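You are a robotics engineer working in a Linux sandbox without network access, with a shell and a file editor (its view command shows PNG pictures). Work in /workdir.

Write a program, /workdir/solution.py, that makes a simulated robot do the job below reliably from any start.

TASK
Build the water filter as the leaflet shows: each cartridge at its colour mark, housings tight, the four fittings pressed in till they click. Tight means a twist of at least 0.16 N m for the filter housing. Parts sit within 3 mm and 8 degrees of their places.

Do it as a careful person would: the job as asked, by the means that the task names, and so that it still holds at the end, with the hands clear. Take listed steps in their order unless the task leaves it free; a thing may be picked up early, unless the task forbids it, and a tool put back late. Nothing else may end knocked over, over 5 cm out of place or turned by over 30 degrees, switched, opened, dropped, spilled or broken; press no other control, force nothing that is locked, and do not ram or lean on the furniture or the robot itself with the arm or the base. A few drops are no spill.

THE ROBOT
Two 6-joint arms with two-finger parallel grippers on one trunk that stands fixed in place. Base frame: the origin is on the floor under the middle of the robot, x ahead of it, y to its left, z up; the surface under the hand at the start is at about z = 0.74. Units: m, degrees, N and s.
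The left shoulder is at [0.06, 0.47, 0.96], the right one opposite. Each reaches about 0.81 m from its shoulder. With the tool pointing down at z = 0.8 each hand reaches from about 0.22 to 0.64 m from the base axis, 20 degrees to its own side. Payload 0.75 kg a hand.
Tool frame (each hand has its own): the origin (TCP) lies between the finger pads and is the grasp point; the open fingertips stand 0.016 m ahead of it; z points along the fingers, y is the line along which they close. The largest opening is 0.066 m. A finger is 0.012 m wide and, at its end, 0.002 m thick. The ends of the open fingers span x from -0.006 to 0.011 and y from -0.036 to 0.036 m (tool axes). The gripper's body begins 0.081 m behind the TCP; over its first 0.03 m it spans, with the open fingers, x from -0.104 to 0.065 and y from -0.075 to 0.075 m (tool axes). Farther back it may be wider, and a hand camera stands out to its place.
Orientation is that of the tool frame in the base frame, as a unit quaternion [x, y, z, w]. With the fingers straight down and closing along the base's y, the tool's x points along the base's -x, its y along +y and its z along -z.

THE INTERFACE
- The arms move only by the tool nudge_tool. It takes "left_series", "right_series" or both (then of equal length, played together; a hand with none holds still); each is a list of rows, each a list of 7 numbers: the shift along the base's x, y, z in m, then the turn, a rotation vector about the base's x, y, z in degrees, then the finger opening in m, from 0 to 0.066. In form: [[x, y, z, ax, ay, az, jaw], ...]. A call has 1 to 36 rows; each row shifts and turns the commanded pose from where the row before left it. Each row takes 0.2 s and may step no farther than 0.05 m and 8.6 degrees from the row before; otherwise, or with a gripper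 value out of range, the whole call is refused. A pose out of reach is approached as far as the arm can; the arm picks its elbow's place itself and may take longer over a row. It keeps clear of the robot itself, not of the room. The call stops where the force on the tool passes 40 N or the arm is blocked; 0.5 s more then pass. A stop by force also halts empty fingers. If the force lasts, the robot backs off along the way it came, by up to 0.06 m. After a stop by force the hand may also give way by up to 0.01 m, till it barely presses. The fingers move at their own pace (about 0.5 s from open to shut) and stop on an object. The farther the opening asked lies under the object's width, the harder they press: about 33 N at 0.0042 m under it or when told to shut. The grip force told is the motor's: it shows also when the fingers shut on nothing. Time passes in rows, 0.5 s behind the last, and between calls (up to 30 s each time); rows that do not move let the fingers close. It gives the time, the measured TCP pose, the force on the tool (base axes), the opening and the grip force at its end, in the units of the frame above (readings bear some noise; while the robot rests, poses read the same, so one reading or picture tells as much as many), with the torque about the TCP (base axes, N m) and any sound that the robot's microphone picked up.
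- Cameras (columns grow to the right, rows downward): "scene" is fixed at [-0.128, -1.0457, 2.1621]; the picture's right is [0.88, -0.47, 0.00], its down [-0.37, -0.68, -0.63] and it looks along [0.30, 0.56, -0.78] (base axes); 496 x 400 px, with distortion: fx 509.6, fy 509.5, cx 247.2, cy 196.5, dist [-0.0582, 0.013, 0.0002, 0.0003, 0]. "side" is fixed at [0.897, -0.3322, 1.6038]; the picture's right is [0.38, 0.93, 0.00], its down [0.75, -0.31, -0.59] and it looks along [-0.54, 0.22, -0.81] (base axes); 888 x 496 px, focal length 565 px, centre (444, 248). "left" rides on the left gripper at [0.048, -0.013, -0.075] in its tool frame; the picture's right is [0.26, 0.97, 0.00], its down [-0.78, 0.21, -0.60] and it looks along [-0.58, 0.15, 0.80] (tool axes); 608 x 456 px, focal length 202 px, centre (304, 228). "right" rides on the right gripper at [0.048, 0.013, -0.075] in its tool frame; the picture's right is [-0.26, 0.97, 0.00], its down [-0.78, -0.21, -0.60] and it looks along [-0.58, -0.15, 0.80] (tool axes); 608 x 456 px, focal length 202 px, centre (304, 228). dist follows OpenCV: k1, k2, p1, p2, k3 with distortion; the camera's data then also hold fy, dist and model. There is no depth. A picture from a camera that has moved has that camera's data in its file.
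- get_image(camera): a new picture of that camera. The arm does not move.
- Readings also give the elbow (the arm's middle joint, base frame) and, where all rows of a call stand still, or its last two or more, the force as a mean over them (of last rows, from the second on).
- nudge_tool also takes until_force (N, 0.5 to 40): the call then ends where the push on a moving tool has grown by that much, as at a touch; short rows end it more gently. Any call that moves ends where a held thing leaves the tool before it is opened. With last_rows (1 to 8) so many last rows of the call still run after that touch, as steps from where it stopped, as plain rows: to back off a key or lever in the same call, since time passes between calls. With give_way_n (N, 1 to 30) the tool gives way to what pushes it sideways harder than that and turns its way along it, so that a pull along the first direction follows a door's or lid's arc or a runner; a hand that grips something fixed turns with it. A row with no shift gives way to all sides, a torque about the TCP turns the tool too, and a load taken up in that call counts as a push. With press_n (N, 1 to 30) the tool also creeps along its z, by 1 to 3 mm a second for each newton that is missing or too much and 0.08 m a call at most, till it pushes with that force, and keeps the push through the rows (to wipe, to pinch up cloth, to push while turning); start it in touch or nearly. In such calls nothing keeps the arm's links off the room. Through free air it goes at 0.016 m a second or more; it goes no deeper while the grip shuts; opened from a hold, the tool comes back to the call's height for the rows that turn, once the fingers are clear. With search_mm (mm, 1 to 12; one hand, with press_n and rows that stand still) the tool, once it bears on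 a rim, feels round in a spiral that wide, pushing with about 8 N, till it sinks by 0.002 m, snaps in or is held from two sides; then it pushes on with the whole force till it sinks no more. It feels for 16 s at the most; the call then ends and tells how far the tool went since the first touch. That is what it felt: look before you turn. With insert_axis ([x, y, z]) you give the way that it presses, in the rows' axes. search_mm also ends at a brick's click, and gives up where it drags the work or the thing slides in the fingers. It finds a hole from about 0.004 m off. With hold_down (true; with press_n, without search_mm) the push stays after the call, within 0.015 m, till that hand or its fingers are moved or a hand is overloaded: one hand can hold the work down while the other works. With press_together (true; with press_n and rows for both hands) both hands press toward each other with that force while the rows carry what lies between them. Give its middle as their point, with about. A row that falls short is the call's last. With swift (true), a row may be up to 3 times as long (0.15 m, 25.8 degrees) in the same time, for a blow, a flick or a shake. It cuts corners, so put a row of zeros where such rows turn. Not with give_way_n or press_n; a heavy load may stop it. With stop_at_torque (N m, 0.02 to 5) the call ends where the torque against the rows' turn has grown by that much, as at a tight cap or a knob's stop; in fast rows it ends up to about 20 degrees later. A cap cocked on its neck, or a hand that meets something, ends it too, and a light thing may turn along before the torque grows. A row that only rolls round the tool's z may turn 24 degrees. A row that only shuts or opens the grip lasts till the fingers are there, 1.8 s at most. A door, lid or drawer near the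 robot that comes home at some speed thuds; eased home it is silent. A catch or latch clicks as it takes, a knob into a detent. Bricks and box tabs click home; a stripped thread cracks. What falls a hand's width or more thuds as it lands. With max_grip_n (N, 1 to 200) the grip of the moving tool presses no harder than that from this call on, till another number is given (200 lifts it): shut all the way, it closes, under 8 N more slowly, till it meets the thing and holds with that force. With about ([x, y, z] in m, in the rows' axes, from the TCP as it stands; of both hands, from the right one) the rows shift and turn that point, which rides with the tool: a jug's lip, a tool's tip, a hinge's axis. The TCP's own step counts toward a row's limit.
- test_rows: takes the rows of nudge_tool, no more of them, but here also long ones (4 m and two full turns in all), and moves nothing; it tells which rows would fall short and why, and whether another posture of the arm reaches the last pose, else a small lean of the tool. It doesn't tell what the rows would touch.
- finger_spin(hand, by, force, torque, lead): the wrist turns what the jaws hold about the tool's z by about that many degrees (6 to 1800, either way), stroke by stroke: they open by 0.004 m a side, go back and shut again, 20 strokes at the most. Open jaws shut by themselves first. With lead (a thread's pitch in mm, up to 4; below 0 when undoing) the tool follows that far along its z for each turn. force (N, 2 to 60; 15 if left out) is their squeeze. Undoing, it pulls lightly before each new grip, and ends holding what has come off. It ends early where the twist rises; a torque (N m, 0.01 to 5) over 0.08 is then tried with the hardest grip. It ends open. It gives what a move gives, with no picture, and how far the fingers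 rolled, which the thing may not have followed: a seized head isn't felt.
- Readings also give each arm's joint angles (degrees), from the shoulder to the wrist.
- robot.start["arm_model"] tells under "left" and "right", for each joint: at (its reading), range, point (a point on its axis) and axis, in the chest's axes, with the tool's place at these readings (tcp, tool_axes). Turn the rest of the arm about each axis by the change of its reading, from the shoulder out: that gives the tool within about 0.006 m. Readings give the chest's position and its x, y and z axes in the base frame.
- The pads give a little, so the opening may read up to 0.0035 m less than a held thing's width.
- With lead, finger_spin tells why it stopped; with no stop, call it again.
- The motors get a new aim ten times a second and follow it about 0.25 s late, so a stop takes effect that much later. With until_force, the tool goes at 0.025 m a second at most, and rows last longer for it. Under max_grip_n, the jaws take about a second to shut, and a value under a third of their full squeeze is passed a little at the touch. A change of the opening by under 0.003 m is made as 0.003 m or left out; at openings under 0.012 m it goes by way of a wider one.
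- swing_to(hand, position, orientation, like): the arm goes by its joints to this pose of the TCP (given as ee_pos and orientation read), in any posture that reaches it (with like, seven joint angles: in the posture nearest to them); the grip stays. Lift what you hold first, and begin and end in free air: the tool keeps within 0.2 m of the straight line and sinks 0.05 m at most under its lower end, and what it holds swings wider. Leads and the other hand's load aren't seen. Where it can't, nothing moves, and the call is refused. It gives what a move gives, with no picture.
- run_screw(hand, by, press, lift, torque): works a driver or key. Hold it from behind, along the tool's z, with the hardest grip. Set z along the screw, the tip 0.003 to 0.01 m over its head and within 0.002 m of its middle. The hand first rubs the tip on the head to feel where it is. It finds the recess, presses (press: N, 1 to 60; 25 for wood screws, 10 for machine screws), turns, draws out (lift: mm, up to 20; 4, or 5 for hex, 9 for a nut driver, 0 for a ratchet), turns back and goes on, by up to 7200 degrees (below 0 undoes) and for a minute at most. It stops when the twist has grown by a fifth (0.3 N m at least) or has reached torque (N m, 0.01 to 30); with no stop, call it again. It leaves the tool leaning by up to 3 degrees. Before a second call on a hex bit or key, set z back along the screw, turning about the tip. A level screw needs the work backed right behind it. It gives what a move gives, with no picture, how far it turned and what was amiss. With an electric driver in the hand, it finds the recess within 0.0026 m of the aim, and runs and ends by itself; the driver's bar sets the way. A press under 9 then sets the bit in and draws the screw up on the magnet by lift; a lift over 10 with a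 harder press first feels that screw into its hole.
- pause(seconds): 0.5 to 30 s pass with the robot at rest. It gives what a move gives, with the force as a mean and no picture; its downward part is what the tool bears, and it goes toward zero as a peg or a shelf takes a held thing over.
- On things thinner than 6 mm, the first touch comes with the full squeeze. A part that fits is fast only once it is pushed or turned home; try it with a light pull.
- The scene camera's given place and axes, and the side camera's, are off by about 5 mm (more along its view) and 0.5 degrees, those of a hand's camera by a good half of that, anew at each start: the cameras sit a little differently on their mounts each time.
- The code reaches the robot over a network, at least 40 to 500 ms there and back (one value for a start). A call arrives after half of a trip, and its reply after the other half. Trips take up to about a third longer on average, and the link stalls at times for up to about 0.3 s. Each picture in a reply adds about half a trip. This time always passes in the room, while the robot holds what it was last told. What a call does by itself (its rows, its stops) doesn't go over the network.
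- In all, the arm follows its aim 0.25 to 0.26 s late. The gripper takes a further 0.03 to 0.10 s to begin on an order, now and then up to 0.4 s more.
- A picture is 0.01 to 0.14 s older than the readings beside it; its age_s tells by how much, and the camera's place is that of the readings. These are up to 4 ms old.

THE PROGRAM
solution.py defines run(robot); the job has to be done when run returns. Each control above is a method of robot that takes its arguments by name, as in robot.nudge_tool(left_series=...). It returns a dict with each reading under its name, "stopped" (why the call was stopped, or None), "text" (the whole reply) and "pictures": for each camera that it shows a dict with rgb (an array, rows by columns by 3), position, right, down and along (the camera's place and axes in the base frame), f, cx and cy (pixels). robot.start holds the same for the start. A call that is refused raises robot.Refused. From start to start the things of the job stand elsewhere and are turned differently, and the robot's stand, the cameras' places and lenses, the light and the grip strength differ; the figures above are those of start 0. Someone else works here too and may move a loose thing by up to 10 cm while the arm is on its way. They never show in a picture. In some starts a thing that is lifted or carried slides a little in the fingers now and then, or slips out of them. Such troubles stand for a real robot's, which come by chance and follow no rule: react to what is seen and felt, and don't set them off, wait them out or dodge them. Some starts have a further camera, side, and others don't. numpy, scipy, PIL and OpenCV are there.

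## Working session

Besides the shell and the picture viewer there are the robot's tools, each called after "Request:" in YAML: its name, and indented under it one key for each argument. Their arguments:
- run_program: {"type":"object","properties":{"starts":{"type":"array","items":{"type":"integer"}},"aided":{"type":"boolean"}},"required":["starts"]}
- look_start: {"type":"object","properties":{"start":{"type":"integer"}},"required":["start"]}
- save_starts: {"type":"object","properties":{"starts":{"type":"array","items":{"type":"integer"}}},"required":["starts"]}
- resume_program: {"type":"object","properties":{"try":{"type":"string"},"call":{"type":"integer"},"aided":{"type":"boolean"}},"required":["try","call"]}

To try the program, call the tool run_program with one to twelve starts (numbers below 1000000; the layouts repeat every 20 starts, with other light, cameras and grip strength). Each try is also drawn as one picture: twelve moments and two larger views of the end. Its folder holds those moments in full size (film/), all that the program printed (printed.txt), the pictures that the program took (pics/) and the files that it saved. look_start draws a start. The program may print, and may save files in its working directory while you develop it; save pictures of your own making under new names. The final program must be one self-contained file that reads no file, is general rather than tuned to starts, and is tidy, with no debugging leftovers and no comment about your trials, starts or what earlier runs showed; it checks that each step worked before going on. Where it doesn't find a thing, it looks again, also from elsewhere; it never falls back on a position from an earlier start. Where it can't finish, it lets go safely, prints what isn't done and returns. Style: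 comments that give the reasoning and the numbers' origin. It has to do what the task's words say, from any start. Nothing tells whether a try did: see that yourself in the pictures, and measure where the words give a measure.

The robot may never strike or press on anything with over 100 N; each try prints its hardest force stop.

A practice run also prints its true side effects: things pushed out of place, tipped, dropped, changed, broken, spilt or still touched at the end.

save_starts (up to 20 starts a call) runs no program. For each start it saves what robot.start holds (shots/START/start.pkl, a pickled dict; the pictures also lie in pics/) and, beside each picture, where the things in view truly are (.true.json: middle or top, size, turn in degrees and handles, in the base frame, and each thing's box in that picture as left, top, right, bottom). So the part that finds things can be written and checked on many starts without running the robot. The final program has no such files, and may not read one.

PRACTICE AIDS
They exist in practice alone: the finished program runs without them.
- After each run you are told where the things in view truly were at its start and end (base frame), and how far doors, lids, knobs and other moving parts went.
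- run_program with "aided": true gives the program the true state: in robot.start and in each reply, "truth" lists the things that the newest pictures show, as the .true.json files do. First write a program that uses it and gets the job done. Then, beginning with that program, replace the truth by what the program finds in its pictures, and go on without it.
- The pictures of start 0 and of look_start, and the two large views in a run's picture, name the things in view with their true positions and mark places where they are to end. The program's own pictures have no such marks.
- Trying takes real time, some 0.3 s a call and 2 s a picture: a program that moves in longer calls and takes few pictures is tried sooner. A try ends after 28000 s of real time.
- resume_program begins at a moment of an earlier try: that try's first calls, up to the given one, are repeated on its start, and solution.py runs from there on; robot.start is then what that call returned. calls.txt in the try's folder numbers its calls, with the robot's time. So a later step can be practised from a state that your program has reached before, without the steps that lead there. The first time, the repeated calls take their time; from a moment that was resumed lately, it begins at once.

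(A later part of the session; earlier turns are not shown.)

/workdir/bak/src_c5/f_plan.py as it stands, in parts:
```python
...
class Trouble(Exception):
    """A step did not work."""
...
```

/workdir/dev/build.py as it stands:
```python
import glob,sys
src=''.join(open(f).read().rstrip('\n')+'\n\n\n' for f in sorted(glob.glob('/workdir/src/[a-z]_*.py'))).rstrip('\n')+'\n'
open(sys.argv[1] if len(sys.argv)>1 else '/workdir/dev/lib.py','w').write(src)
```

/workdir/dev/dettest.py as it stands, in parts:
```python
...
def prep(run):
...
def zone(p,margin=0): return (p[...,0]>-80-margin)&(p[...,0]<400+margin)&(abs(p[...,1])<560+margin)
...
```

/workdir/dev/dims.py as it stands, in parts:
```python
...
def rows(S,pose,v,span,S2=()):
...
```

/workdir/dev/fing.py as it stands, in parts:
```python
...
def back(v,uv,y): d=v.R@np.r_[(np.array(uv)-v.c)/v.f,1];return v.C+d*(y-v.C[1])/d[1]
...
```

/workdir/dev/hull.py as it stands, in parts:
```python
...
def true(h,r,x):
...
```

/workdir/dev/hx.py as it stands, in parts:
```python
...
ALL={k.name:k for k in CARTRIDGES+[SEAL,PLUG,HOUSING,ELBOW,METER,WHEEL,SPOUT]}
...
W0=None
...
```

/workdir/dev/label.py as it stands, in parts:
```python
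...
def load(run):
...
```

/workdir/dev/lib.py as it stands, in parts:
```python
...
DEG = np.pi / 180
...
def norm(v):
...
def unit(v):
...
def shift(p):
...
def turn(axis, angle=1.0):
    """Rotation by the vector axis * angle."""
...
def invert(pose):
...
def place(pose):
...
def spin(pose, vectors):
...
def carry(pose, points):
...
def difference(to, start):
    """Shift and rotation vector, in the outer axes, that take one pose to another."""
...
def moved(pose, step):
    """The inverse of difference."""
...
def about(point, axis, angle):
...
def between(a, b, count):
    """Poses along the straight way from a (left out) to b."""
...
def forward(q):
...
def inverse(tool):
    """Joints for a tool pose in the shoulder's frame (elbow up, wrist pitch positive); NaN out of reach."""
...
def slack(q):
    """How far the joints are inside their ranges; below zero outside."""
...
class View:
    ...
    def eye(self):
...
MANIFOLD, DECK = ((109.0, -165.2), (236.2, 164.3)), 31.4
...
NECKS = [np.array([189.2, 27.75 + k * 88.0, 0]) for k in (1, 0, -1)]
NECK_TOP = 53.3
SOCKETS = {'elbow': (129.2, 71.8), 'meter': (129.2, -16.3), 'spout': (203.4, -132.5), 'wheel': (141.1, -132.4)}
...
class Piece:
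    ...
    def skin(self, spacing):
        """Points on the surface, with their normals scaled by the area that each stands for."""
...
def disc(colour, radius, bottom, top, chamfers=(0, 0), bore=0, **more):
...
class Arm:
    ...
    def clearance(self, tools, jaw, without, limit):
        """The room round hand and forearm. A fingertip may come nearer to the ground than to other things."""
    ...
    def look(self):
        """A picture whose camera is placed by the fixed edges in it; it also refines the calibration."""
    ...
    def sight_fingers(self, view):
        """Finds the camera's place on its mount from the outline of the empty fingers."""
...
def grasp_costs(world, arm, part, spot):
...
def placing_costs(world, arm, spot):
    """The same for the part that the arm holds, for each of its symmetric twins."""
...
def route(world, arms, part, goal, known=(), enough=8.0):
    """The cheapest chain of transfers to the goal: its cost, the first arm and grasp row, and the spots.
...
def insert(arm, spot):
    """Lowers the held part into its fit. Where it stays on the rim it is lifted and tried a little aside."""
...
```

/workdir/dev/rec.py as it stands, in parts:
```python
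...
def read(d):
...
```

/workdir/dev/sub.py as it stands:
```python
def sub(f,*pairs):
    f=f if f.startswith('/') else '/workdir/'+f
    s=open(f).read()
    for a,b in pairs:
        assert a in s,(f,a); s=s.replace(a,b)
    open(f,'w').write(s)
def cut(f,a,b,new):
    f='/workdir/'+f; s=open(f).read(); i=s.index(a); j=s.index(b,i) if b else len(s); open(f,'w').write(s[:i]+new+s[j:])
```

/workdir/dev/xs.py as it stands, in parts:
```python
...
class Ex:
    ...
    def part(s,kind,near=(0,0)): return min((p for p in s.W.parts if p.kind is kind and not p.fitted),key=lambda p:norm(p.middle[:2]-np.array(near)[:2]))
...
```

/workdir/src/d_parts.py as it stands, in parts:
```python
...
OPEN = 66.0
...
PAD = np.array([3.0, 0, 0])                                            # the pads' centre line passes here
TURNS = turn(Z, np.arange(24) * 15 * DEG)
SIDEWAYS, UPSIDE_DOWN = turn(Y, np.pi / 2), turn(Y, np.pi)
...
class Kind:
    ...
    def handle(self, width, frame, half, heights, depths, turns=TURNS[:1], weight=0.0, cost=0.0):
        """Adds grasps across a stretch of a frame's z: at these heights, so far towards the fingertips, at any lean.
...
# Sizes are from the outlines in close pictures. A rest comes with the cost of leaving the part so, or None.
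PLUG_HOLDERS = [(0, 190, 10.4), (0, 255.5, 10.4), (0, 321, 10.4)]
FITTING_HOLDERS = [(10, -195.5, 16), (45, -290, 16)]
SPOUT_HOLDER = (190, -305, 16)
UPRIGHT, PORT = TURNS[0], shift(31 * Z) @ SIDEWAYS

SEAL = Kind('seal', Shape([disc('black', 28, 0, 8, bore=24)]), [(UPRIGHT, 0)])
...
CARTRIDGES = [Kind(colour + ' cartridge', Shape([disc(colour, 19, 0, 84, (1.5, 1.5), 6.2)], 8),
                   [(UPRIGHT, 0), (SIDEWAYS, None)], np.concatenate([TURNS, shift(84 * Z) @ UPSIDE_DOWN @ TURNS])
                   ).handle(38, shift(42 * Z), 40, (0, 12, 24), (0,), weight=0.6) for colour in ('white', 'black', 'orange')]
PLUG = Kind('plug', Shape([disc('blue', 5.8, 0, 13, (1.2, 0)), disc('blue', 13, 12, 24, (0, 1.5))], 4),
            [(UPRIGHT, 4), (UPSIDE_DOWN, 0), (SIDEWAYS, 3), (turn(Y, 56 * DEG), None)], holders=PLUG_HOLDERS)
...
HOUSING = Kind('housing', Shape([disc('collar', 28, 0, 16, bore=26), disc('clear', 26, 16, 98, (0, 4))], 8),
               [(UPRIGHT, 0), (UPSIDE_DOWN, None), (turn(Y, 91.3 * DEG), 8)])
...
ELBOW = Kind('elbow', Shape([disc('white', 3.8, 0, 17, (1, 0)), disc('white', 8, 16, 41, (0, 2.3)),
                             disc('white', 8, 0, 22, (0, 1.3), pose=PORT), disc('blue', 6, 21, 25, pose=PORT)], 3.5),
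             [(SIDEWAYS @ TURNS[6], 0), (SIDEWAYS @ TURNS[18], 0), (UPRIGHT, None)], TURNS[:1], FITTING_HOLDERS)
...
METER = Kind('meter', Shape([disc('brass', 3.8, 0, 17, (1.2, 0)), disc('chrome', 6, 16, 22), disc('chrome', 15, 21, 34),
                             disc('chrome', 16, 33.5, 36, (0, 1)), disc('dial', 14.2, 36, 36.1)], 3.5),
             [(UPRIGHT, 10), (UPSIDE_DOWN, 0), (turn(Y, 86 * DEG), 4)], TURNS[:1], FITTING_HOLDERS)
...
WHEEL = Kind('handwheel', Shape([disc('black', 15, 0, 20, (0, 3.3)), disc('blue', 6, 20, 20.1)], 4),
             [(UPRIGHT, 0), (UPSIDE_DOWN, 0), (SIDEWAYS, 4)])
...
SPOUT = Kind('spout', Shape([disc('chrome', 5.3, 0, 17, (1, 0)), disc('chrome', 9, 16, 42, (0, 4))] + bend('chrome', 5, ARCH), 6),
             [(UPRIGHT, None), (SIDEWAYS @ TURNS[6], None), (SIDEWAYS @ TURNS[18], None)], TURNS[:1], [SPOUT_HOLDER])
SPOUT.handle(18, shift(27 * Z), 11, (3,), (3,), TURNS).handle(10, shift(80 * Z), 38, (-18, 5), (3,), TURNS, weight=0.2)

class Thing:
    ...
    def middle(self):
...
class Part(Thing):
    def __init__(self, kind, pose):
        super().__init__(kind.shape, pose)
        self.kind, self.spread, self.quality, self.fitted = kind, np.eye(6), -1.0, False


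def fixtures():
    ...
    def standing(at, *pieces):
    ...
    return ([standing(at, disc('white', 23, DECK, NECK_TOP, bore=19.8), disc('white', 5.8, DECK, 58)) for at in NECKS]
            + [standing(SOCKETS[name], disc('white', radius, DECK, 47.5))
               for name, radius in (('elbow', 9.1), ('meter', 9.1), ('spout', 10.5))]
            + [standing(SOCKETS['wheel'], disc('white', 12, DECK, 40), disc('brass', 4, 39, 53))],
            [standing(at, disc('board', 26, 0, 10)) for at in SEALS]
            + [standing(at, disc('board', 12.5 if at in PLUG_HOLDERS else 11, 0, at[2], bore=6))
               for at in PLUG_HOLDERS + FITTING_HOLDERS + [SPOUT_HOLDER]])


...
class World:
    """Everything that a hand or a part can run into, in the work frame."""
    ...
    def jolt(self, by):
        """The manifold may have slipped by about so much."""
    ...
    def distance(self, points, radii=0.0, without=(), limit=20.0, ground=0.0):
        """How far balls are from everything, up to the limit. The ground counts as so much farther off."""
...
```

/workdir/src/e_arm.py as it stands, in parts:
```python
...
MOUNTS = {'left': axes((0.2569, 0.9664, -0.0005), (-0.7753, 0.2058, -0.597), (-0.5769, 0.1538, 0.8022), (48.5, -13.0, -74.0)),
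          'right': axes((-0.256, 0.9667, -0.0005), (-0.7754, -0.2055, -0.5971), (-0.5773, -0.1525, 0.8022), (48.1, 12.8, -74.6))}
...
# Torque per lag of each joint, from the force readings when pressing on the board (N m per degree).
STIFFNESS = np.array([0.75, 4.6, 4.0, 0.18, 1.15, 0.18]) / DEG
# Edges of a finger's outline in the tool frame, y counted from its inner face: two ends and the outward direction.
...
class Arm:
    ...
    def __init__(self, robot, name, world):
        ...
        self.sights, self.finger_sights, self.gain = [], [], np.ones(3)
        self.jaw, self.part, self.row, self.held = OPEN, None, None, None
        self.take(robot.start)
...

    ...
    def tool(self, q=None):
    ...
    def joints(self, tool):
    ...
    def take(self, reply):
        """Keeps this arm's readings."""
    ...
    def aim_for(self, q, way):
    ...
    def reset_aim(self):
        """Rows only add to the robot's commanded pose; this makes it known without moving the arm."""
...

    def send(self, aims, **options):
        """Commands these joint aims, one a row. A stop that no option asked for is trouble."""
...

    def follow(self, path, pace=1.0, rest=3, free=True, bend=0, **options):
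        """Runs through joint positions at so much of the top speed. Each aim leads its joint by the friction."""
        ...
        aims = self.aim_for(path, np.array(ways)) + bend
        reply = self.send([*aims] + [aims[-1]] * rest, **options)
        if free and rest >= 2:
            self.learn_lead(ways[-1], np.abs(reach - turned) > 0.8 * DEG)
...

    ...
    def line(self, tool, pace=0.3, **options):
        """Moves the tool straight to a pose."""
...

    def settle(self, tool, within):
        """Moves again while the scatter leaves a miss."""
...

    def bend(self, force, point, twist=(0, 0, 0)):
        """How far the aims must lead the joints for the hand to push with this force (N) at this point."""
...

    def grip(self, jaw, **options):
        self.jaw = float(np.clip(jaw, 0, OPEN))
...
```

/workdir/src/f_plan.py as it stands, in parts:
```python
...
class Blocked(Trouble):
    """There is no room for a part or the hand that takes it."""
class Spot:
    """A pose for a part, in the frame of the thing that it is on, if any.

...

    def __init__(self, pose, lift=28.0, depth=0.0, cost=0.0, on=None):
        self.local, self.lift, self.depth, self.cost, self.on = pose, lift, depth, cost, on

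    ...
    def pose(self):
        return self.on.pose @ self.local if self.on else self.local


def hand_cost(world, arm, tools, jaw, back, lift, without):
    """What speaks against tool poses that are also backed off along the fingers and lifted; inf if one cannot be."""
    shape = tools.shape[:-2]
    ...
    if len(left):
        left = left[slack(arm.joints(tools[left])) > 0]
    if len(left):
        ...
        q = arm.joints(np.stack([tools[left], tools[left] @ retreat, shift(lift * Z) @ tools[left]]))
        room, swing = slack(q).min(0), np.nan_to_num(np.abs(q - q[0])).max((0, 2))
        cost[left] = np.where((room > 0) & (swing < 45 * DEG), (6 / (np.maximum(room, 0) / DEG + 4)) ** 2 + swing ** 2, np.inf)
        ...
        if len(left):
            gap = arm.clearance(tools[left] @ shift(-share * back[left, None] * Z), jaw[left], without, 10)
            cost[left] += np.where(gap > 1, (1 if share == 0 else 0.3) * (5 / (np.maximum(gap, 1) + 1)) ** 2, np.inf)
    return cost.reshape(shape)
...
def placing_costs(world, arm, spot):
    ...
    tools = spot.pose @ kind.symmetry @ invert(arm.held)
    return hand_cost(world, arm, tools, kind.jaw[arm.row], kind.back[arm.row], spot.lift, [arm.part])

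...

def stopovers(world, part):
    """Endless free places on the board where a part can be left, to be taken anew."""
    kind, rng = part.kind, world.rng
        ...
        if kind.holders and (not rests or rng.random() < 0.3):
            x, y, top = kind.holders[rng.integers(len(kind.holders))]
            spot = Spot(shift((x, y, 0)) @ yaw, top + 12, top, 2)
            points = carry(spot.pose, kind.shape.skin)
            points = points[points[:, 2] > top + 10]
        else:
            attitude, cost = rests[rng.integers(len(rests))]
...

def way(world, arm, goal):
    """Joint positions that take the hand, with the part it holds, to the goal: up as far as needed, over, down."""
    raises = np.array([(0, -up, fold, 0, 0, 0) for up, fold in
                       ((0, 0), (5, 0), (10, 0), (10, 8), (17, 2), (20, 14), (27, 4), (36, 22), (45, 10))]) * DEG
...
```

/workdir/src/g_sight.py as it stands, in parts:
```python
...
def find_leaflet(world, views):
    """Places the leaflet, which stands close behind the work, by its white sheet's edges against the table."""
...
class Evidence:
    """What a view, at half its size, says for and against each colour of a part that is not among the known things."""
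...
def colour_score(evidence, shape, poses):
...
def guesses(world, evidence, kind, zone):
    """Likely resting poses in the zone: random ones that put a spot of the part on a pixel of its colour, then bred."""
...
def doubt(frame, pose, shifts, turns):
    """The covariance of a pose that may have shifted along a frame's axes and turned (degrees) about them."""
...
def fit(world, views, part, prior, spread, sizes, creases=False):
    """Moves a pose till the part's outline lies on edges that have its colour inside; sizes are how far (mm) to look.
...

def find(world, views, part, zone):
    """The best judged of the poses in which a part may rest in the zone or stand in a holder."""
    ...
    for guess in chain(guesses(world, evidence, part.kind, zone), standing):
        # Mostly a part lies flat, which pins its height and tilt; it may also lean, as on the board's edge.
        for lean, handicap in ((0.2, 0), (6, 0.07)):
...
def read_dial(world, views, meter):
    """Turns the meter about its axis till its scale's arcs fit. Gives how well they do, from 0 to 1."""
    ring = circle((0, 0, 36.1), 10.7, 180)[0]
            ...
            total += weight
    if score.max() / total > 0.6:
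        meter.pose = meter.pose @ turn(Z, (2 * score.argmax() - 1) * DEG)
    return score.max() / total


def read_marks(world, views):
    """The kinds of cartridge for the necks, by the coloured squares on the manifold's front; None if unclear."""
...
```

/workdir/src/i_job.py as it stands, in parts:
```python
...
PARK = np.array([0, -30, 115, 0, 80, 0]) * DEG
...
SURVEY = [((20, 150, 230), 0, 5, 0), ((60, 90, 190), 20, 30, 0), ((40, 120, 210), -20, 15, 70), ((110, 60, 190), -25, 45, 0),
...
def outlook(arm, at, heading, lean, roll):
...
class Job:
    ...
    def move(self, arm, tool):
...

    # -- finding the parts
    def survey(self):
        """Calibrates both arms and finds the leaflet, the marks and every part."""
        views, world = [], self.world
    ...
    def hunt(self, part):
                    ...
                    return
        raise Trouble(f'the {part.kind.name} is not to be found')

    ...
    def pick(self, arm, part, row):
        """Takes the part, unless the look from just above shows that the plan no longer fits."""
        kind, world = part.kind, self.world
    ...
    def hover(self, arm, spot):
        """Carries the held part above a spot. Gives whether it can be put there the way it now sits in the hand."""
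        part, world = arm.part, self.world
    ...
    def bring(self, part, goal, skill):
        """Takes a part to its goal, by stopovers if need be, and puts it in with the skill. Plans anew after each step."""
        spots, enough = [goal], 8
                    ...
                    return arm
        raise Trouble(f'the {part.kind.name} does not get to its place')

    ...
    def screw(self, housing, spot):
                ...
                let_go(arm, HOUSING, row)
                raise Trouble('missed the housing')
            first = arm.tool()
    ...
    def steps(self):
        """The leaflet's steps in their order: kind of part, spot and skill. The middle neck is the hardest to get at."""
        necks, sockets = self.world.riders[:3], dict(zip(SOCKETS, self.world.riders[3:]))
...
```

```bash
cd /workdir && python3 - <<'EOF'
import sys; sys.path.insert(0,'dev')
from sub import *
# ---- parts
sub('src/d_parts.py',
("""PLUG_HOLDERS = [(0, 190, 10.4), (0, 255.5, 10.4), (0, 321, 10.4)]
FITTING_HOLDERS = [(10, -195.5, 16), (45, -290, 16)]
SPOUT_HOLDER = (190, -305, 16)
""","""# A holder is a hole for a stem: x, y, the height of the tip in it, and of its rim. A socket's catch holds a stem up.
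PLUG_HOLDERS = [(0, y, 0, 10.4) for y in (190, 255.5, 321)]
FITTING_HOLDERS = [(10, -195.5, 0, 16), (45, -290, 0, 16)] + [(*SOCKETS[name], 33, 47.6) for name in ('elbow', 'meter')]
SPOUT_HOLDERS = [(190, -305, 0, 16), (*SOCKETS['spout'], 33, 47)]
"""),
("TURNS[:1], [SPOUT_HOLDER])\nSPOUT.handle(18, shift(27 * Z), 11, (3,), (3,), TURNS).handle(10, shift(80 * Z), 38, (-18, 5), (3,), TURNS, weight=0.2)",
 "TURNS[:1], SPOUT_HOLDERS)\n# Chrome slides in the pads at about the force that clicks it in, so the spout is held just above its shoulder.\nSPOUT.handle(10, shift(77 * Z), 35, (-32, -28.5), (3, 10), TURNS)"),
("disc('white', radius, DECK, 47.5))\n               for name, radius in (('elbow', 9.1), ('meter', 9.1), ('spout', 10.5))]",
 "disc('white', radius, DECK, 47.5, bore=radius - 5))\n               for name, radius in (('elbow', 9.1), ('meter', 9.1), ('spout', 10.5))]"),
("0, at[2], bore=6))\n               for at in PLUG_HOLDERS + FITTING_HOLDERS + [SPOUT_HOLDER]])","0, at[3], bore=6))\n               for at in PLUG_HOLDERS + FITTING_HOLDERS + SPOUT_HOLDERS if not at[2]])"),
("self.kind, self.spread, self.quality, self.fitted = kind, np.eye(6), -1.0, False","self.kind, self.spread, self.quality, self.fitted = kind, np.eye(6), -1.0, False"),
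)
# ---- arm
sub('src/e_arm.py',
("STIFFNESS = np.array([0.75, 4.6, 4.0, 0.18, 1.15, 0.18]) / DEG","STIFFNESS = np.array([1.1, 4.2, 3.8, 0.8, 1.65, 0.5]) / DEG"),
("self.jaw, self.part, self.row, self.held = OPEN, None, None, None","self.jaw, self.rows = OPEN, []\n        self.part = self.row = self.taken = self.held = None"),
)
cut('src/e_arm.py','    def send(self, aims','    def follow(self','''    def queue(self, aims):
        """Adds rows that command these joint aims to those that wait to be sent."""
        units = np.repeat([1000, DEG], 3)
        for pose in forward(np.array(aims)):
            step = difference(pose, self.aim)
            for goal in between(self.aim, pose, int(max(norm(step[:3]) / 49, norm(step[3:]) / (8.5 * DEG))) + 1):
                row = (difference(goal, self.aim) / units).round(4)     # as the robot will round it
                self.rows.append([*row.tolist(), round(self.jaw / 1000, 4)])
                self.aim = moved(self.aim, row * units)

    def send(self, may_stop=False, **options):
        """Runs the rows that wait. Gives the last reply, and with it whether anything was heard to snap."""
        rows, self.rows = self.rows, []
        for k in range(0, len(rows), 36):
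            self.take(self.robot.nudge_tool(**{self.name + '_series': rows[k:k + 36]}, **options))
            stopped = self.reply['stopped'] or next((key for key in self.reply if 'out of reach' in key), None)
            if stopped:
                reply = self.reply
                self.reset_aim()
                if not may_stop:
                    raise Trouble(f'the {self.name} arm stopped: {stopped}')
                return reply
        return self.reply

''')
sub('src/e_arm.py',
("Runs the rows that wait. Gives the last reply, and with it whether anything was heard to snap.","Runs the rows that wait and gives the reply. A stop is trouble unless it is looked for."),
("        reply = self.send([*aims] + [aims[-1]] * rest, **options)\n        if free and rest >= 2:","        self.queue([*aims] + [aims[-1]] * rest)\n        reply = self.send(**options)\n        if free and rest >= 2:"),
)
cut('src/e_arm.py','    def settle(self','    def bend(self','''    def settle(self, tool, within, weights=(1, 1, 0.4)):
        """Moves again while the scatter leaves a miss; its upright part matters less."""
        for _ in range(3):
            if norm((place(tool) - place(self.tool())) * weights) > within:
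                self.line(tool, rest=2)

    def relax(self):
        """The next move first takes away what the aims push with."""
        self.queue([self.aim_for(self.q, 0)] * 2)

''')
cut('src/e_arm.py','    def grip(self',None,'''    def grip(self, jaw):
        """The next move first brings the fingers to this opening."""
        self.jaw = float(np.clip(jaw, 0, OPEN))
        self.queue([inverse(self.aim)])

    def holds(self, width):
        """Whether the fingers have shut on something of this width; the pads give by up to 3.5 mm."""
        return max(width - 5, 1.5) < self.width < width + 2.5

    def hold(self, part):
        """From now on the part goes with the hand: as it was taken, till a picture tells better."""
        self.part = part
        self.taken = self.held = invert(self.tool()) @ part.pose

    def regard(self, turned):
        """Counts the held part as so turned in its own frame."""
        self.taken, self.held = self.taken @ turned, self.held @ turned
        self.take(self.reply)
''')
# ---- plan
sub('src/f_plan.py',
('"""A pose for a part, in the frame of the thing that it is on, if any.','"""A pose for a part; given a world, in the frame of its manifold.'),
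("cost=0.0, on=None):\n        self.local, self.lift, self.depth, self.cost, self.on = pose, lift, depth, cost, on","cost=0.0, world=None):\n        self.local, self.lift, self.depth, self.cost, self.world = pose, lift, depth, cost, world"),
("return self.on.pose @ self.local if self.on else self.local","return self.world.manifold @ self.local if self.world else self.local"),
('''def hand_cost(world, arm, tools, jaw, back, lift, without):
    """What speaks against tool poses that are also backed off along the fingers and lifted; inf if one cannot be."""''',
'''def hand_cost(world, arm, tools, jaw, back, lift, without, leeway=0.0):
    """What speaks against tool poses that are also backed off along the fingers and lifted; inf if one cannot be.

    Leeway gives up so many mm, and twice as many degrees, of the room that a plan keeps in hand.
    """'''),
("left = left[slack(arm.joints(tools[left])) > 0]","left = left[slack(arm.joints(tools[left])) > -2 * leeway * DEG]"),
("room, swing = slack(q).min(0), ","room, swing = slack(q).min(0) + 2 * leeway * DEG, "),
("jaw[left], without, 10)\n","jaw[left], without, 10) + leeway\n"),
("kind.back[arm.row], spot.lift, [arm.part])","kind.back[arm.row], spot.lift, [arm.part], 1.5)"),
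('''def stopovers(world, part):''','''def holder_spot(world, holder, yaw):
    x, y, tip, rim = holder
    return Spot(shift((x, y, tip)) @ yaw, rim - tip + 12, rim - tip, 2, world if tip else None)


def stopovers(world, part):'''),
('''            x, y, top = kind.holders[rng.integers(len(kind.holders))]
            spot = Spot(shift((x, y, 0)) @ yaw, top + 12, top, 2)
            points = carry(spot.pose, kind.shape.skin)
            points = points[points[:, 2] > top + 10]
''','''            spot = holder_spot(world, kind.holders[rng.integers(len(kind.holders))], yaw)
            points = carry(spot.pose, kind.shape.skin[kind.shape.skin[:, 2] > spot.depth + 10])
'''),
('"""Endless free places on the board where','"""Endless free places where'),
("def way(world, arm, goal):",'''def vantages(world, arms, target, without):
    """Arms and tool poses from which a hand camera looks down on a point: the best first, then from other sides."""
    leans = turn(Y, np.pi - np.arange(0, 61, 15) * DEG)[:, None, None]
    tools = (shift(target) @ TURNS[::2, None, None, None] @ leans @ TURNS[::6, None]
             @ shift([(-35, 0, -distance) for distance in (95, 130, 170)])).reshape(-1, 4, 4)
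    tools = tools[place(tools)[:, 2] > 120]                             # above parts whose place is not known
    sights = place(tools @ MOUNTS['left']) - target
    rays = unit(sights)
    hidden = world.distance(target + rays[:, None] * np.arange(30, 160, 10)[:, None], 0, without).min(1) < 5
    costs = np.array([0.3 * hand_cost(world, arm, tools, OPEN, 0, 0, []) + np.abs(arm.joints(tools) - arm.q) @ LEVERS / 1000
                      for arm in arms]) + 5 * hidden + 4 * (1 - rays[:, 2]) + norm(sights) / 60
    costs = np.nan_to_num(costs, nan=np.inf, posinf=np.inf)
    while np.isfinite(costs.min()):
        k, best = np.unravel_index(costs.argmin(), costs.shape)
        yield arms[k], tools[best]
        costs += 4 * (rays @ rays[best] > 0.85)


def best_stroke(world, arms, seat):
    """The arm, the grasp in the middle of the stroke, and the angle of the longest easy turn of a housing."""
    step, count = 7.5 * DEG, 48
    grasps = (turn(Z, step * np.arange(count)) @ shift(np.array([62, 80])[:, None] * Z)[:, None, None]
              @ turn(Y, np.pi - np.arange(-75, 76, 5) * DEG)[:, None] @ shift(-PAD)).reshape(-1, count, 4, 4)
    options = []
    for arm in arms:
        tools = shift(4.5 * Z) @ seat.pose @ grasps
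        costs, q = hand_cost(world, arm, tools, OPEN, 0, 4.5, []), arm.joints(tools)
        costs[np.abs(q - np.roll(q, 1, 1)).max(2) > 17 * DEG] = np.inf    # the wrist would flip
        worst = hand_cost(world, arm, tools, OPEN, 50, 0, [])
        for half in range(1, 15):
            worst = np.max([worst, np.roll(costs, half, 1), np.roll(costs, -half, 1)], axis=0)
            options.append((40 / half + worst.min(), arm, grasps.reshape(-1, 4, 4)[worst.argmin()], 2 * half * step))
    cost, *stroke = min(options, key=lambda option: option[0])
    if np.isinf(cost):
        raise Blocked('no room to turn the housing')
    return stroke


def way(world, arm, goal):'''),
("    raises = np.array([(0, -up","    if np.isnan(goal).any():\n        raise Trouble(f'out of the {arm.name} arm\\'s reach')\n    raises = np.array([(0, -up"),
)
EOF
grep -n "def find" -A18 src/g_sight.py | tail -20 >/dev/null
```

```text
(no output)
```

```bash
cd /workdir && python3 - <<'EOF'
import sys; sys.path.insert(0,'dev')
from sub import *
sub('src/d_parts.py',
("self.kind, self.spread, self.quality, self.fitted = kind, np.eye(6), -1.0, False",
 "self.kind, self.spread, self.quality = kind, np.eye(6), -1.0\n        self.lost = self.verified = self.fitted = False\n        self.oriented = kind is not METER                               # only its dial tells a meter's turn\n        self.turned = 0.0                                               # how far a housing is screwed on"),
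("[(UPRIGHT, None), (SIDEWAYS @ TURNS[6], None), (SIDEWAYS @ TURNS[18], None)], TURNS[:1], SPOUT_HOLDERS)","[(UPRIGHT, None), (SIDEWAYS @ TURNS[6], 12), (SIDEWAYS @ TURNS[18], 12)], TURNS[:1], SPOUT_HOLDERS)"),
)
cut('src/g_sight.py','def find(world, views','        # Mostly a part lies flat','''def find(world, views, part, hints, zone=None):
    """The best judged of the hinted poses, and of those in which a part may rest in the zone or stand in a holder."""
    evidence, best = [Evidence(view, world, part) for view in views], (-1, part.pose, part.spread)
    if zone:
        hints = chain(hints, guesses(world, evidence, part.kind, zone),
                      [holder_spot(world, holder, yaw @ turn(Y, 3.5 * DEG)).pose for holder in part.kind.holders
                       for yaw in TURNS[::1 if part.kind is SPOUT else 99] if zone(np.array(holder[:3]))])
    for guess in hints:
''')
sub('src/g_sight.py',
('''    """Turns the meter about its axis till its scale's arcs fit. Gives how well they do, from 0 to 1."""''',
 '''    """The turn about its axis that makes the arcs of the meter's scale fit; none if they are not to be read."""'''),
('''    if score.max() / total > 0.6:
        meter.pose = meter.pose @ turn(Z, (2 * score.argmax() - 1) * DEG)
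    return score.max() / total
''','''    legible = score.max() / total > 0.6
    meter.oriented |= legible
    return turn(Z, legible * (2 * score.argmax() - 1) * DEG)
'''))
EOF
cat > src/h_skills.py <<'EOF'
# -------------------------------------------------------------------- skills
# Where a part that has met a rim is tried next (mm): the fits have about 1 mm of play, and the aim errs by as much.
TAPS = [(0, 0, 0), (0, 0, 0)] + [spin(turn(Z, k * 137.5 * DEG), 0.8 * np.sqrt(k) * X) for k in range(2, 12)]
# A housing stands on its thread 9 mm above the seal and is home after three turns.
THREAD, HOME = 9.0, 1080 * DEG


def travel(arm, tool):
    arm.follow(*way(arm.world, arm, arm.joints(tool)))


def aim(arm, spot, height=0.0, offset=0.0):
    """The tool pose that puts the held part so far above a spot."""
    return shift(height * Z + offset) @ spot.pose @ invert(arm.held)


def above(part, spot):
    return (place(part.pose) - place(spot.pose))[2]


def push(arm, tool, force, pace=0.15, **options):
    """Moves the held part to where it may touch, bearing down on it with this force."""
    arm.world.jolt(0.15)
    return arm.line(tool, pace, rest=2, free=False, bend=arm.bend(-force * Z, place(arm.part.pose)), **options)


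def inspect(arm):
    """Finds how the part sits in the fingers: about as it was taken, or slipped."""
    part, world = arm.part, arm.world
    if not arm.holds(part.kind.width[arm.row]):
        raise Trouble(f'the {part.kind.name} slipped out of the fingers')
    view = arm.look()
    pads, taken = arm.tool() @ shift(PAD + 10 * Z), arm.tool() @ arm.taken
    give = ((1, 0.4, 1), (3, 4, 3)) if part.kind is SEAL else ((0.5, 0.3, 0.5), (0.7, 1, 0.7))
    near = fit(world, [view], part, taken, doubt(pads, taken, *give), (2.5, 1.2))
    far = fit(world, [view], part, taken, doubt(pads, taken, (4, 0.5, 4), (3, 10, 3)), (12, 6, 2.5, 1.2))
    arm.shares = near[0], far[0]
    # A free fit gains up to 0.13 by chance. Too little of the spout is in view to go by.
    if part.kind is not SPOUT and far[0] > max(near[0] + 0.15, 0.5):
        part.pose = far[1]
        arm.hold(part)
    elif part.kind is not SPOUT and near[0] > 0.25:
        part.pose, arm.held = near[1], invert(arm.tool()) @ near[1]
    if part.kind is METER:
        arm.regard(read_dial(world, [view], part))


def let_go(arm, jaw, back):
    """Opens the fingers and draws them back."""
    arm.relax()
    arm.part = None
    arm.grip(jaw)
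    tools = arm.tool() @ shift(-np.linspace(back, 0, 6)[:, None] * Z)
    arm.line(tools[np.argmax(slack(arm.joints(tools)) > -4 * DEG)], 0.5, rest=2)


def insert(arm, spot):
    """Lowers the held part into its fit. Where it stays on the rim it is lifted and tried a little aside."""
    for count, offset in enumerate(TAPS):
        arm.line(aim(arm, spot, spot.depth + 2.5, offset), rest=2)
        if count % 4 == 1:
            arm.world.jolt(0.5)
            inspect(arm)
        arm.settle(aim(arm, spot, spot.depth + 2.5, offset), 0.8)
        push(arm, aim(arm, spot, max(spot.depth - 7, 0), offset), 1.5)
        if above(arm.part, spot) < spot.depth - 3:
            inspect(arm)
            if above(arm.part, spot) < spot.depth - 2.5 and norm(place(arm.part.pose - spot.pose)[:2]) < 4:
                return
    arm.line(aim(arm, spot, spot.lift))
    raise Trouble(f'the {arm.part.kind.name} does not go in')


def lower(arm, spot):
    """Puts the held part down on the board or into a loose fit."""
    if spot.depth:
        insert(arm, spot)
    if above(arm.part, spot) > 1.5:
        push(arm, aim(arm, spot), 1)


def press(arm, spot):
    """Pushes a fitting home, harder and harder till it clicks; that takes 12 to 18 N."""
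    insert(arm, spot)
    for force in (5, 12, 18, 24, 30, 36):
        reply = push(arm, aim(arm, spot), force, may_stop=True)
        if 'snap' in str(reply.get('heard')):
            arm.part.fitted = True
            push(arm, aim(arm, spot), force / 2, may_stop=True)
        if arm.part.fitted or reply['stopped']:
            return


def hook(arm, spot):
    """Puts a seal over its neck like a tyre: the far side first, drawn against the neck, then the pinched side."""
    def at(out, height, tilt):
        far = -unit(spin(spot.pose, carry(invert(arm.held), PAD + 14 * Z)) * [1, 1, 0])
        return shift(out * far) @ about(place(spot.pose) + height * Z - 26 * far, np.cross(Z, far), tilt * DEG) @ aim(arm, spot, height)

    lean = next((lean for lean in (14, 11, 8) if slack(arm.joints(at(4, 16, lean))) > -3 * DEG), 5)
    arm.line(at(4, 16, lean), rest=2)
    inspect(arm)
    arm.settle(at(4, 16, lean), 1)
    # At the end the inner fingertip bears on the rim, so the wall's lower half is surely over the neck.
    for out, height, tilt, force in ((4, 4, lean, 0), (-3, 3, lean, 0), (-1.5, -4, 0, 1.5)):
        push(arm, at(out, height, tilt), force)


def sweep(arm, seat, grasp, to, turned, pace, **options):
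    """Turns the hand round a housing's axis to an azimuth; clockwise it sinks with the thread. Gives the angle gone."""
    def azimuth():
        pose = invert(seat.pose) @ arm.tool() @ invert(grasp)
        return np.arctan2(pose[1, 0], pose[0, 0])

    start = azimuth()
    angles = np.linspace(start, to, int(abs(to - start) / (3 * DEG)) + 2)[1:]
    heights = THREAD * np.maximum(1 - (turned + np.maximum(start - angles, 0)) / HOME, 0)
    reply = arm.follow(arm.joints(shift(heights[:, None] * Z) @ seat.pose @ turn(Z, angles) @ grasp), pace, free=False, **options)
    return start - azimuth(), reply
EOF
cat > /tmp/new_job.py <<'EOF'
    # -- finding the parts
    def survey(self):
        """Calibrates both arms and finds the leaflet, the marks and every part."""
        views, world = [], self.world
        for arm in self.arms:
            arm.sight_fingers(arm.look())
            arm.follow(np.linspace(arm.q, PARK, 30)[1:])
        for arm in self.arms:
            for pose in SURVEY:
                arm.follow(np.linspace(arm.q, arm.joints(outlook(arm, *pose)), 30)[1:])
                views.append(arm.look())
                arm.sight_fingers(views[-1])
            arm.follow(np.linspace(arm.q, PARK, 30)[1:])
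        find_leaflet(world, views)
        for kind in STOCK:
            world.parts.append(Part(kind, shift(-999 * Z)))
            self.seek(world.parts[-1], views, zone=workspace)
        for part in world.parts:
            if part.quality < 0.9:
                self.seek(part, views, [part.pose], workspace)
            part.lost = part.quality < SURE
        for part in world.parts:
            if part.lost:
                self.hunt(part)
        closer = islice(self.looks((MANIFOLD[0][0] - 30, 55, 0)), 5)
        while not read_marks(world, views):
            views.append(next(closer, None))
            if not views[-1]:
                raise Trouble('the colour marks are not to be read')
        self.marks = read_marks(world, views)

    def looks(self, target, without=()):
        """Pictures of a point from above, each from another side."""
        for arm, tool in vantages(self.world, self.arms, np.array(target), without):
            self.move(arm, tool)
            yield arm.look()

    def seek(self, part, views, hints=(), zone=None):
        part.quality, part.pose, part.spread = find(self.world, views, part, hints, zone)
        if part.kind is METER:
            part.oriented = False
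            part.pose = part.pose @ read_dial(self.world, views, part)

    def confirm(self, part, view):
        """Whether the part is where it is thought to be; if so, its pose is refined. In shade its outline is enough."""
        spread = part.spread + doubt(shift(part.middle), part.pose, (1, 1, 0.2), (0.5, 0.5, 2))
        share, pose, spread = fit(self.world, [view], part, part.pose, spread, (5, 2.5, 1.2))
        colour = colour_score([Evidence(view, self.world, part)], part.shape, pose[None])[0]
        self.scores = share, colour
        if share < 0.5 and share + colour < 0.6:
            return False
        if part.kind is not SPOUT:                                      # chrome from the side misleads
            part.pose, part.spread = pose, spread
        if part.kind is METER:
            part.pose = part.pose @ read_dial(self.world, [view], part)
        return True

    def hunt(self, part, hints=()):
        """Looks for a part: from above where it was, then from more and more places, nearest first."""
        last, views = np.maximum(part.middle, (-np.inf, -np.inf, 0)), []

        def rounds():
            for arm, tool in sorted(((arm, outlook(arm, *pose)) for arm in self.arms for pose in SURVEY),
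                                    key=lambda station: norm(place(station[1]) - last)):
                self.move(arm, tool)
                yield arm.look()

        hints = [part.pose, *hints]
        for view in chain(islice(self.looks(last, [part]), 2), rounds()):
            views.append(view)
            if len(views) in (2, 4, 8, 16):
                self.seek(part, views, hints, workspace)
                expected = not part.lost and norm(part.middle - last) < 15
                if part.quality > (0.4 if expected else SURE + 0.16 - 0.015 * len(views)):
                    part.lost, part.verified = False, True
                    return
        part.lost = True
        raise Trouble(f'the {part.kind.name} is not to be found')

    # -- moving them
    def pick(self, arm, part, row):
        """Takes the part, unless the look from just above shows that the plan no longer fits."""
        kind = part.kind
        grasp = kind.grasps[row, grasp_costs(self.world, arm, part, Spot(part.pose))[row].argmin()]
        planned, back = part.pose @ grasp, shift(-kind.back[row] * Z)
        arm.jaw, arm.row = kind.jaw[row], row
        self.move(arm, planned @ back)
        if not (self.confirm(part, arm.look()) or part.verified):
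            return self.hunt(part)
        tool = part.pose @ grasp
        change = difference(tool, planned)
        if norm(change[:3]) > 6 or norm(change[3:]) > 8 * DEG:
            return
        arm.settle(tool @ back, 2.5)
        arm.line(tool, rest=2)
        arm.settle(tool, 1.4, 1)
        arm.grip(0)
        arm.send(max_grip_n=200)
        part.verified = False
        part.pose = shift(spin(arm.tool(), -carry(invert(arm.tool()), place(tool))[1] * Y)) @ part.pose    # centred by the jaws
        arm.hold(part)
        if arm.holds(kind.width[row]):
            arm.line(shift(28 * Z) @ arm.tool(), 0.4, rest=2)
        inspect(arm)

    def hover(self, arm, spot):
        """Carries the held part above a spot. Gives whether it can be put there the way it now sits in the hand."""
        for _ in range(3):
            costs = placing_costs(self.world, arm, spot)
            if np.isinf(costs.min()):
                break
            miss = difference(arm.part.pose, shift(spot.lift * Z) @ spot.pose)
            if np.isfinite(costs[0]) and norm(miss[:3]) < 8 and norm(miss[3:]) < 10 * DEG:
                arm.settle(aim(arm, spot, spot.lift), 3)
                return True
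            arm.regard(invert(arm.part.kind.symmetry[costs.argmin()]))
            self.move(arm, aim(arm, spot, spot.lift))
            inspect(arm)
        return False

    def put(self, arm, spot, skill):
        part = arm.part
        skill(arm, spot)
        let_go(arm, part.kind.jaw[arm.row], part.kind.back[arm.row])
        part.pose, part.spread = spot.pose, doubt(spot.pose, spot.pose, (1.5, 1.5, 1), (3, 3, 5))

    def bring(self, part, goal, skill, patience=2):
        """Takes a part to its goal, by stopovers if need be, and puts it in with the skill. Plans anew after each step."""
        spots, enough = [goal], 8
        for _ in range(20):
            upright = part.pose[2, 2] > 0.9 and not any(arm.part for arm in self.arms)
            if part.lost or (upright and not part.verified and (part.kind is SPOUT or not part.oriented)):
                self.hunt(part)
            try:
                enough, arm, row, spots = route(self.world, self.arms, part, goal, spots[:-1], enough + 1)
            except Blocked:
                if not patience or any(arm.part for arm in self.arms):
                    raise
                self.make_room(part, goal, patience - 1)
                continue
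            if not arm.part:
                self.pick(arm, part, row)
            elif self.hover(arm, spots[0]):
                spot = spots.pop(0)
                final = spot is goal and (part.oriented or skill is lower)
                self.put(arm, spot, skill if final else lower)
                if final:
                    return arm
        raise Trouble(f'the {part.kind.name} does not get to its place')

    def possible(self, part, goal, without):
        """Whether the part could be brought to its goal if some others were gone."""
        parts, self.world.parts = self.world.parts, [other for other in self.world.parts if other not in without]
        try:
            return bool(route(self.world, self.arms, part, goal, enough=40))
        except Blocked:
            return False
        finally:
            self.world.parts = parts

    def effort(self, part, goal):
        """The cost of bringing a part in one go; where that cannot be, a high one."""
        here, there = (np.array([grasp_costs(self.world, arm, part, spot).min(1) for arm in self.arms])
                       for spot in (Spot(part.pose), goal))
        return goal.cost + min((here + there).min(), 30 + here.min())

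    def make_room(self, part, goal, patience):
        """Puts aside a loose part that keeps this one from its goal."""
        near = sorted((other for other in self.world.parts if other is not part and not other.fitted),
                      key=lambda other: norm(other.middle - [part.middle, place(goal.pose)]).min() - other.shape.radius)[:4]
        for count, other in enumerate(near):
            if self.possible(part, goal, near[:count + 1]):
                home = other.pose
                for spot in sorted(islice(stopovers(self.world, other), 40), key=lambda spot: self.effort(other, spot))[:12]:
                    other.pose = spot.pose
                    helps = self.possible(part, goal, near[:count])
                    other.pose = home
                    if helps:
                        return self.bring(other, spot, lower, patience)
        raise Blocked(f'no room to bring the {part.kind.name} to its place')

    def recover(self):
        """After trouble: a part that is still held is put down, to be taken anew, and a hand near the work backs off."""
        for arm in self.arms:
            part, arm.rows = arm.part, []
            arm.reset_aim()
            if part and not part.fitted and arm.holds(part.kind.width[arm.row]):
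                spot = min(islice(stopovers(self.world, part), 80),
                           key=lambda spot: spot.cost + spot.depth / 4 + placing_costs(self.world, arm, spot).min())
                if not self.hover(arm, spot):
                    raise Trouble(f'no place to put down the {part.kind.name}')
                self.put(arm, spot, lower)
            elif part or arm.clearance(arm.tool()[None], arm.width, [], 20)[0] < 12:
                let_go(arm, arm.width + 14, 45)
                if part:
                    part.lost = not part.fitted

    def persist(self, action, *arguments):
        """Tries something up to five times."""
        for attempt in range(5):
            try:
                if attempt:
                    self.recover()
                return action(*arguments)
            except Trouble as trouble:
                last = trouble
        raise last

    # -- the steps
    def check(self, arm, part, seat):
        """Whether a picture shows the part on its seat. A seal may hang askew, with one side on the neck's rim."""
        hints = [seat.pose]
        if part.kind is SEAL:
            hints += list(seat.pose @ TURNS[::3] @ shift((0, 0, 12)) @ turn(Y, 20 * DEG))
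        self.seek(part, [arm.look()], hints)
        if part.quality < 0.3 or abs(above(part, seat)) > 4:
            part.pose = seat.pose
            self.hunt(part, hints[1:])
        return norm(place(part.pose - seat.pose)) < 5 and abs(part.pose[2, 2]) > 0.98

    def install(self, part, goal, skill):
        """Brings a part to its place and makes sure that it sits there."""
        seat = Spot(shift((DECK + 0.6 - NECK_TOP + 1) * (skill is hook) * Z) @ goal.local, world=self.world)
        if not part.fitted:
            arm = self.bring(part, goal, skill)
            part.pose = seat.pose
            if skill is press and not part.fitted:
                raise Trouble(f'the {part.kind.name} did not click')
            if skill is not press and part.kind is not HOUSING and not self.check(arm, part, seat):
                raise Trouble(f'the {part.kind.name} does not sit right')
        part.pose, part.fitted = seat.pose, True

    def screw(self, housing, neck):
        """Turns a housing on in brisk strokes, and for the last part in short slow ones, till it is tight."""
        world, seat = self.world, Spot(shift(neck + 40 * Z), world=self.world)
        arm, grasp, longest = best_stroke(world, self.arms, seat)
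        start = shift(THREAD * max(1 - housing.turned / HOME, 0) * Z) @ seat.pose @ grasp
        arm.jaw = OPEN
        self.move(arm, start @ shift(-50 * Z))
        arm.look()
        arm.line(start, rest=2)
        while housing.turned < HOME + 500 * DEG:
            left = HOME - 50 * DEG - housing.turned
            brisk = left > 30 * DEG
            half = min(longest, left if brisk else 50 * DEG) / 2
            sweep(arm, seat, grasp, half, housing.turned, 1, rest=2)
            world.jolt(0.3)
            arm.look()
            arm.grip(0)
            angle, reply = sweep(arm, seat, grasp, -half, housing.turned, 1 if brisk else 0.32, rest=1, may_stop=True,
                                 bend=arm.bend(-2 * Z, place(seat.pose)),
                                 stop_at_torque=0.5 if brisk else 0.2, max_grip_n=200 if brisk else 20)
            if not arm.holds(52):
                raise Trouble('missed the housing')
            housing.turned += angle
            if reply['stopped'] and self.tight(arm, seat, grasp, half - angle, housing):
                let_go(arm, OPEN, 50)
                housing.pose = seat.pose
                world.jolt(2)
                next(self.looks(carry(world.manifold, np.array([*SOCKETS['meter'], DECK]))))
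                return
            arm.relax()
            arm.grip(OPEN)
        raise Trouble('the housing does not get tight')

    def tight(self, arm, seat, grasp, azimuth, housing):
        sweep(arm, seat, grasp, azimuth - 3 * DEG, housing.turned, 0.2, rest=4)
        return arm.twist > 0.28

    def steps(self):
        """The leaflet's steps in their order: kind of part, spot and skill. The middle neck is the hardest to get at."""
        def spot(at, z, lift, depth, yaw=0):
            return Spot(shift((*at[:2], z)) @ turn(Z, yaw * DEG), lift, depth, world=self.world)

        necks, marks = ([row[k] for k in (1, 0, 2)] for row in (NECKS, self.marks))
        return ([(SEAL, spot(neck, NECK_TOP - 1, 18, 0), hook) for neck in necks]
                + [(mark, spot(neck, 36, 32, 22), lower) for neck, mark in zip(necks, marks)]
                + [(PLUG, spot(neck, 108, 22, 12), lower) for neck in necks]
                + [(HOUSING, spot(neck, 40 + THREAD, 92, 5.4), lower) for neck in necks]
                + [(ELBOW, spot(SOCKETS['elbow'], 31.6, 26, 16, 180), press), (METER, spot(SOCKETS['meter'], 31.6, 26, 16), press),
                   (SPOUT, spot(SOCKETS['spout'], 31, 26, 16, -90), press), (WHEEL, spot(SOCKETS['wheel'], 40, 23, 13), press)])

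    def do(self, kind, goal, skill):
        part = min((part for part in self.world.parts if part.kind is kind and not part.fitted),
                   key=lambda part: self.effort(part, goal))
        self.persist(self.install, part, goal, skill)
        if kind is HOUSING:
            self.persist(self.screw, part, place(goal.local) * [1, 1, 0])
EOF
python3 - <<'EOF'
import sys; sys.path.insert(0,'/workdir/dev')
from sub import *
cut('src/i_job.py','    # -- finding the parts',None,open('/tmp/new_job.py').read())
EOF
cat > dev/plantest.py <<'EOF'
"""plantest.py K[:seed] ... : plans the whole job on the true layout K (with a seed: parts shifted at random)."""
from hx import *
RUNS=['013_start%d'%k for k in range(10)]+['026_start%d'%k for k in range(10,20)]
def layout(k):
    run=RUNS[k]; P,ts=pickle.load(open(f'/workdir/runs/{run}/true.pkl','rb')); W=World(ts)
    D=pickle.load(open(f'/workdir/runs/{run}/det.pkl','rb'))
    W.parts=[Part(ALL[n],p) for n,p in P if n!='spout']+[Part(ALL[n],p) for n,p in D if n=='spout']
    f=f'/workdir/runs/{run}/leaf.pkl'
    if not os.path.exists(f):
        import dettest; pickle.dump(dettest.prep(run)[0].leaflet,open(f,'wb'))
    W.leaflet=pickle.load(open(f,'rb'))
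    for p in W.parts: p.quality=1; p.oriented=True
    n,(W0,A,_)=pickle.load(open(f'/workdir/runs/{run}/ck_cal.pkl','rb'))
    job=Dry.__new__(Dry); job.world=W; job.arms=list(A.values()); job.marks=CARTRIDGES; job.out=[]
    for a in job.arms: a.world=W; a.part=None; a.q=PARK
    return job
class Dry(lib.Job):
    def bring(s,part,goal,skill,patience=2):
        for _ in range(4):
            try: cost,arm,row,spots=route(s.world,s.arms,part,goal); break
            except Blocked:
                if not patience: raise
                s.out.append('<'); s.make_room(part,goal,patience-1); s.out.append('>')
        s.out.append('%s:%s(%.0f)'%(part.kind.name[:3],arm.name[0].upper()+''.join('s' if t.world else 'h' if t.depth else ' %d'%round(tilt(t.pose)) for t in (spots[:-1] if patience==2 else spots)),cost))
        part.pose=goal.pose
def test(k,seed=None):
    job=layout(k); W=job.world; t0=time.time(); out=job.out
    if seed: W.rng=np.random.default_rng(seed)
    for kind,goal,skill in job.steps():
        part=min((p for p in W.parts if p.kind is kind and not p.fitted),key=lambda p:job.effort(p,goal))
        try: job.bring(part,goal,skill)
        except Trouble as e: out.append('%s:FAIL(%s %s t%.0f)'%(kind.name[:3],str(e)[:7],part.middle.round().astype(int).tolist(),tilt(part.pose)))
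        part.pose=goal.pose if kind is not SEAL else shift(-20.3*Z)@goal.pose; part.fitted=True
        if kind is HOUSING:
            try: a,g,angle=best_stroke(W,job.arms,Spot(shift(-9*Z)@part.pose)); out[-1]+='/%s%.0f@%.0f'%(a.name[0],angle/DEG,180-tilt(g))
            except Trouble: out[-1]+='/FAIL'
            part.pose=shift(-9*Z)@part.pose
    print(k,'%.0fs'%(time.time()-t0),' '.join(o for o in out if not re.fullmatch(r'...:.\(\d\)',o)),flush=True)
if __name__=='__main__':
    for k in sys.argv[1:]: test(*map(int,k.split(':')))
EOF
python3 dev/build.py; time sh dev/par plantest.py $(seq 0 19) | sort -n
```

```text
0 4s plu:L(10) hou:L(2)/r135@35 hou:L(2)/l120@35 hou:R(2)/r210@0 elb:Rh(11)
1 6s plu:L 180 90(25) hou:L(1)/l210@0 hou:L(2)/l210@10 hou:R 91(15)/l135@30 elb:Rs(11)
2 4s plu:L 90(18) hou:L(1)/l195@5 hou:L(1)/l210@5 hou:R(8)/r105@35 elb:L 90s(19)
3 5s bla:L 0(6) plu:Lh(15) hou:L 0(6)/r75@40 hou:L(2)/l60@45 < hou:FAIL(no room [301, -229, 17] t91)/r120@35 elb:R 90 90sh(36)
4 4s hou:L(2)/l165@15 hou:L(2)/l210@5 hou:R 91(15)/r105@35 elb:Rs(12)
5 4s hou:L(1)/l135@35 hou:L(2)/l210@0 hou:R(2)/r135@35 elb:Rss(18)
6 3s hou:L(2)/l135@35 hou:L(3)/l210@5 hou:R(2)/r75@40 elb:Rh(12)
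7 6s plu:L 90(19) hou:L(1)/l210@0 hou:L(1)/l210@10 hou:R 91(15)/l135@25 elb:R 90s(23)
8 3s hou:L(2)/l120@35 hou:L(2)/l210@0 hou:R(2)/r135@35 elb:Rs(11)
9 4s plu:Lh(16) hou:L(2)/l90@40 hou:L(2)/l135@35 hou:R 0(9)/r30@45 elb:L 90 90s(26) met:Rh(9)
10 4s plu:R(10) hou:R(2)/r150@30 hou:L(3)/l120@30 hou:L 0(8)/r210@5 elb:R 90h(18)
11 3s plu:Lh(17) hou:L(3)/r45@45 hou:L(2)/l90@40 hou:R(4)/r90@40 elb:Rs(10)
12 4s plu:L(10) hou:L(1)/r105@35 hou:L(1)/l150@25 hou:R(3)/r210@5 elb:R 90h(17) met:Rh(8)
13 4s plu:L 90(21) hou:L(1)/l135@30 hou:L(2)/l210@0 hou:R(2)/l90@35 elb:R 90s(17) met:Rh(9)
14 3s hou:L(2)/l90@35 hou:L(2)/l150@30 hou:R(4)/r90@40 elb:R 90h(20)
15 7s hou:L(2)/l135@35 hou:R 0 0(15)/l210@0 hou:L 91(14)/l90@35 elb:R 90 90h(29) < spo:Rh(2) > met:Rh(11)
16 8s < hou:L 0(1) > hou:L(1)/l120@30 hou:L(2)/l210@5 hou:R(3)/r75@40 elb:Rs(12) met:R 180 86h(29)
17 13s hou:L(1)/l105@35 hou:L(2)/l150@25 hou:R(4)/l60@40 < elb:FAIL(no room [257, -308, 3] t99) < spo:Rs(3) > met:Rh(10)
18 6s ora:L 0(8) plu:Lh(17) hou:L(4)/r45@45 hou:L 91(15)/l90@40 hou:R 91(15)/r90@40 elb:L 90ss(28) < spo:Rs(2) > met:Rh(8)
19 5s ora:L 0(6) plu:Lh(16) hou:R(3)/r45@45 hou:L(1)/l90@40 hou:L 0(7)/r90@40 elb:R 90s(23) met:Rs(9)
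real	1m5.277s
user	1m53.130s
sys	0m1.482s
```

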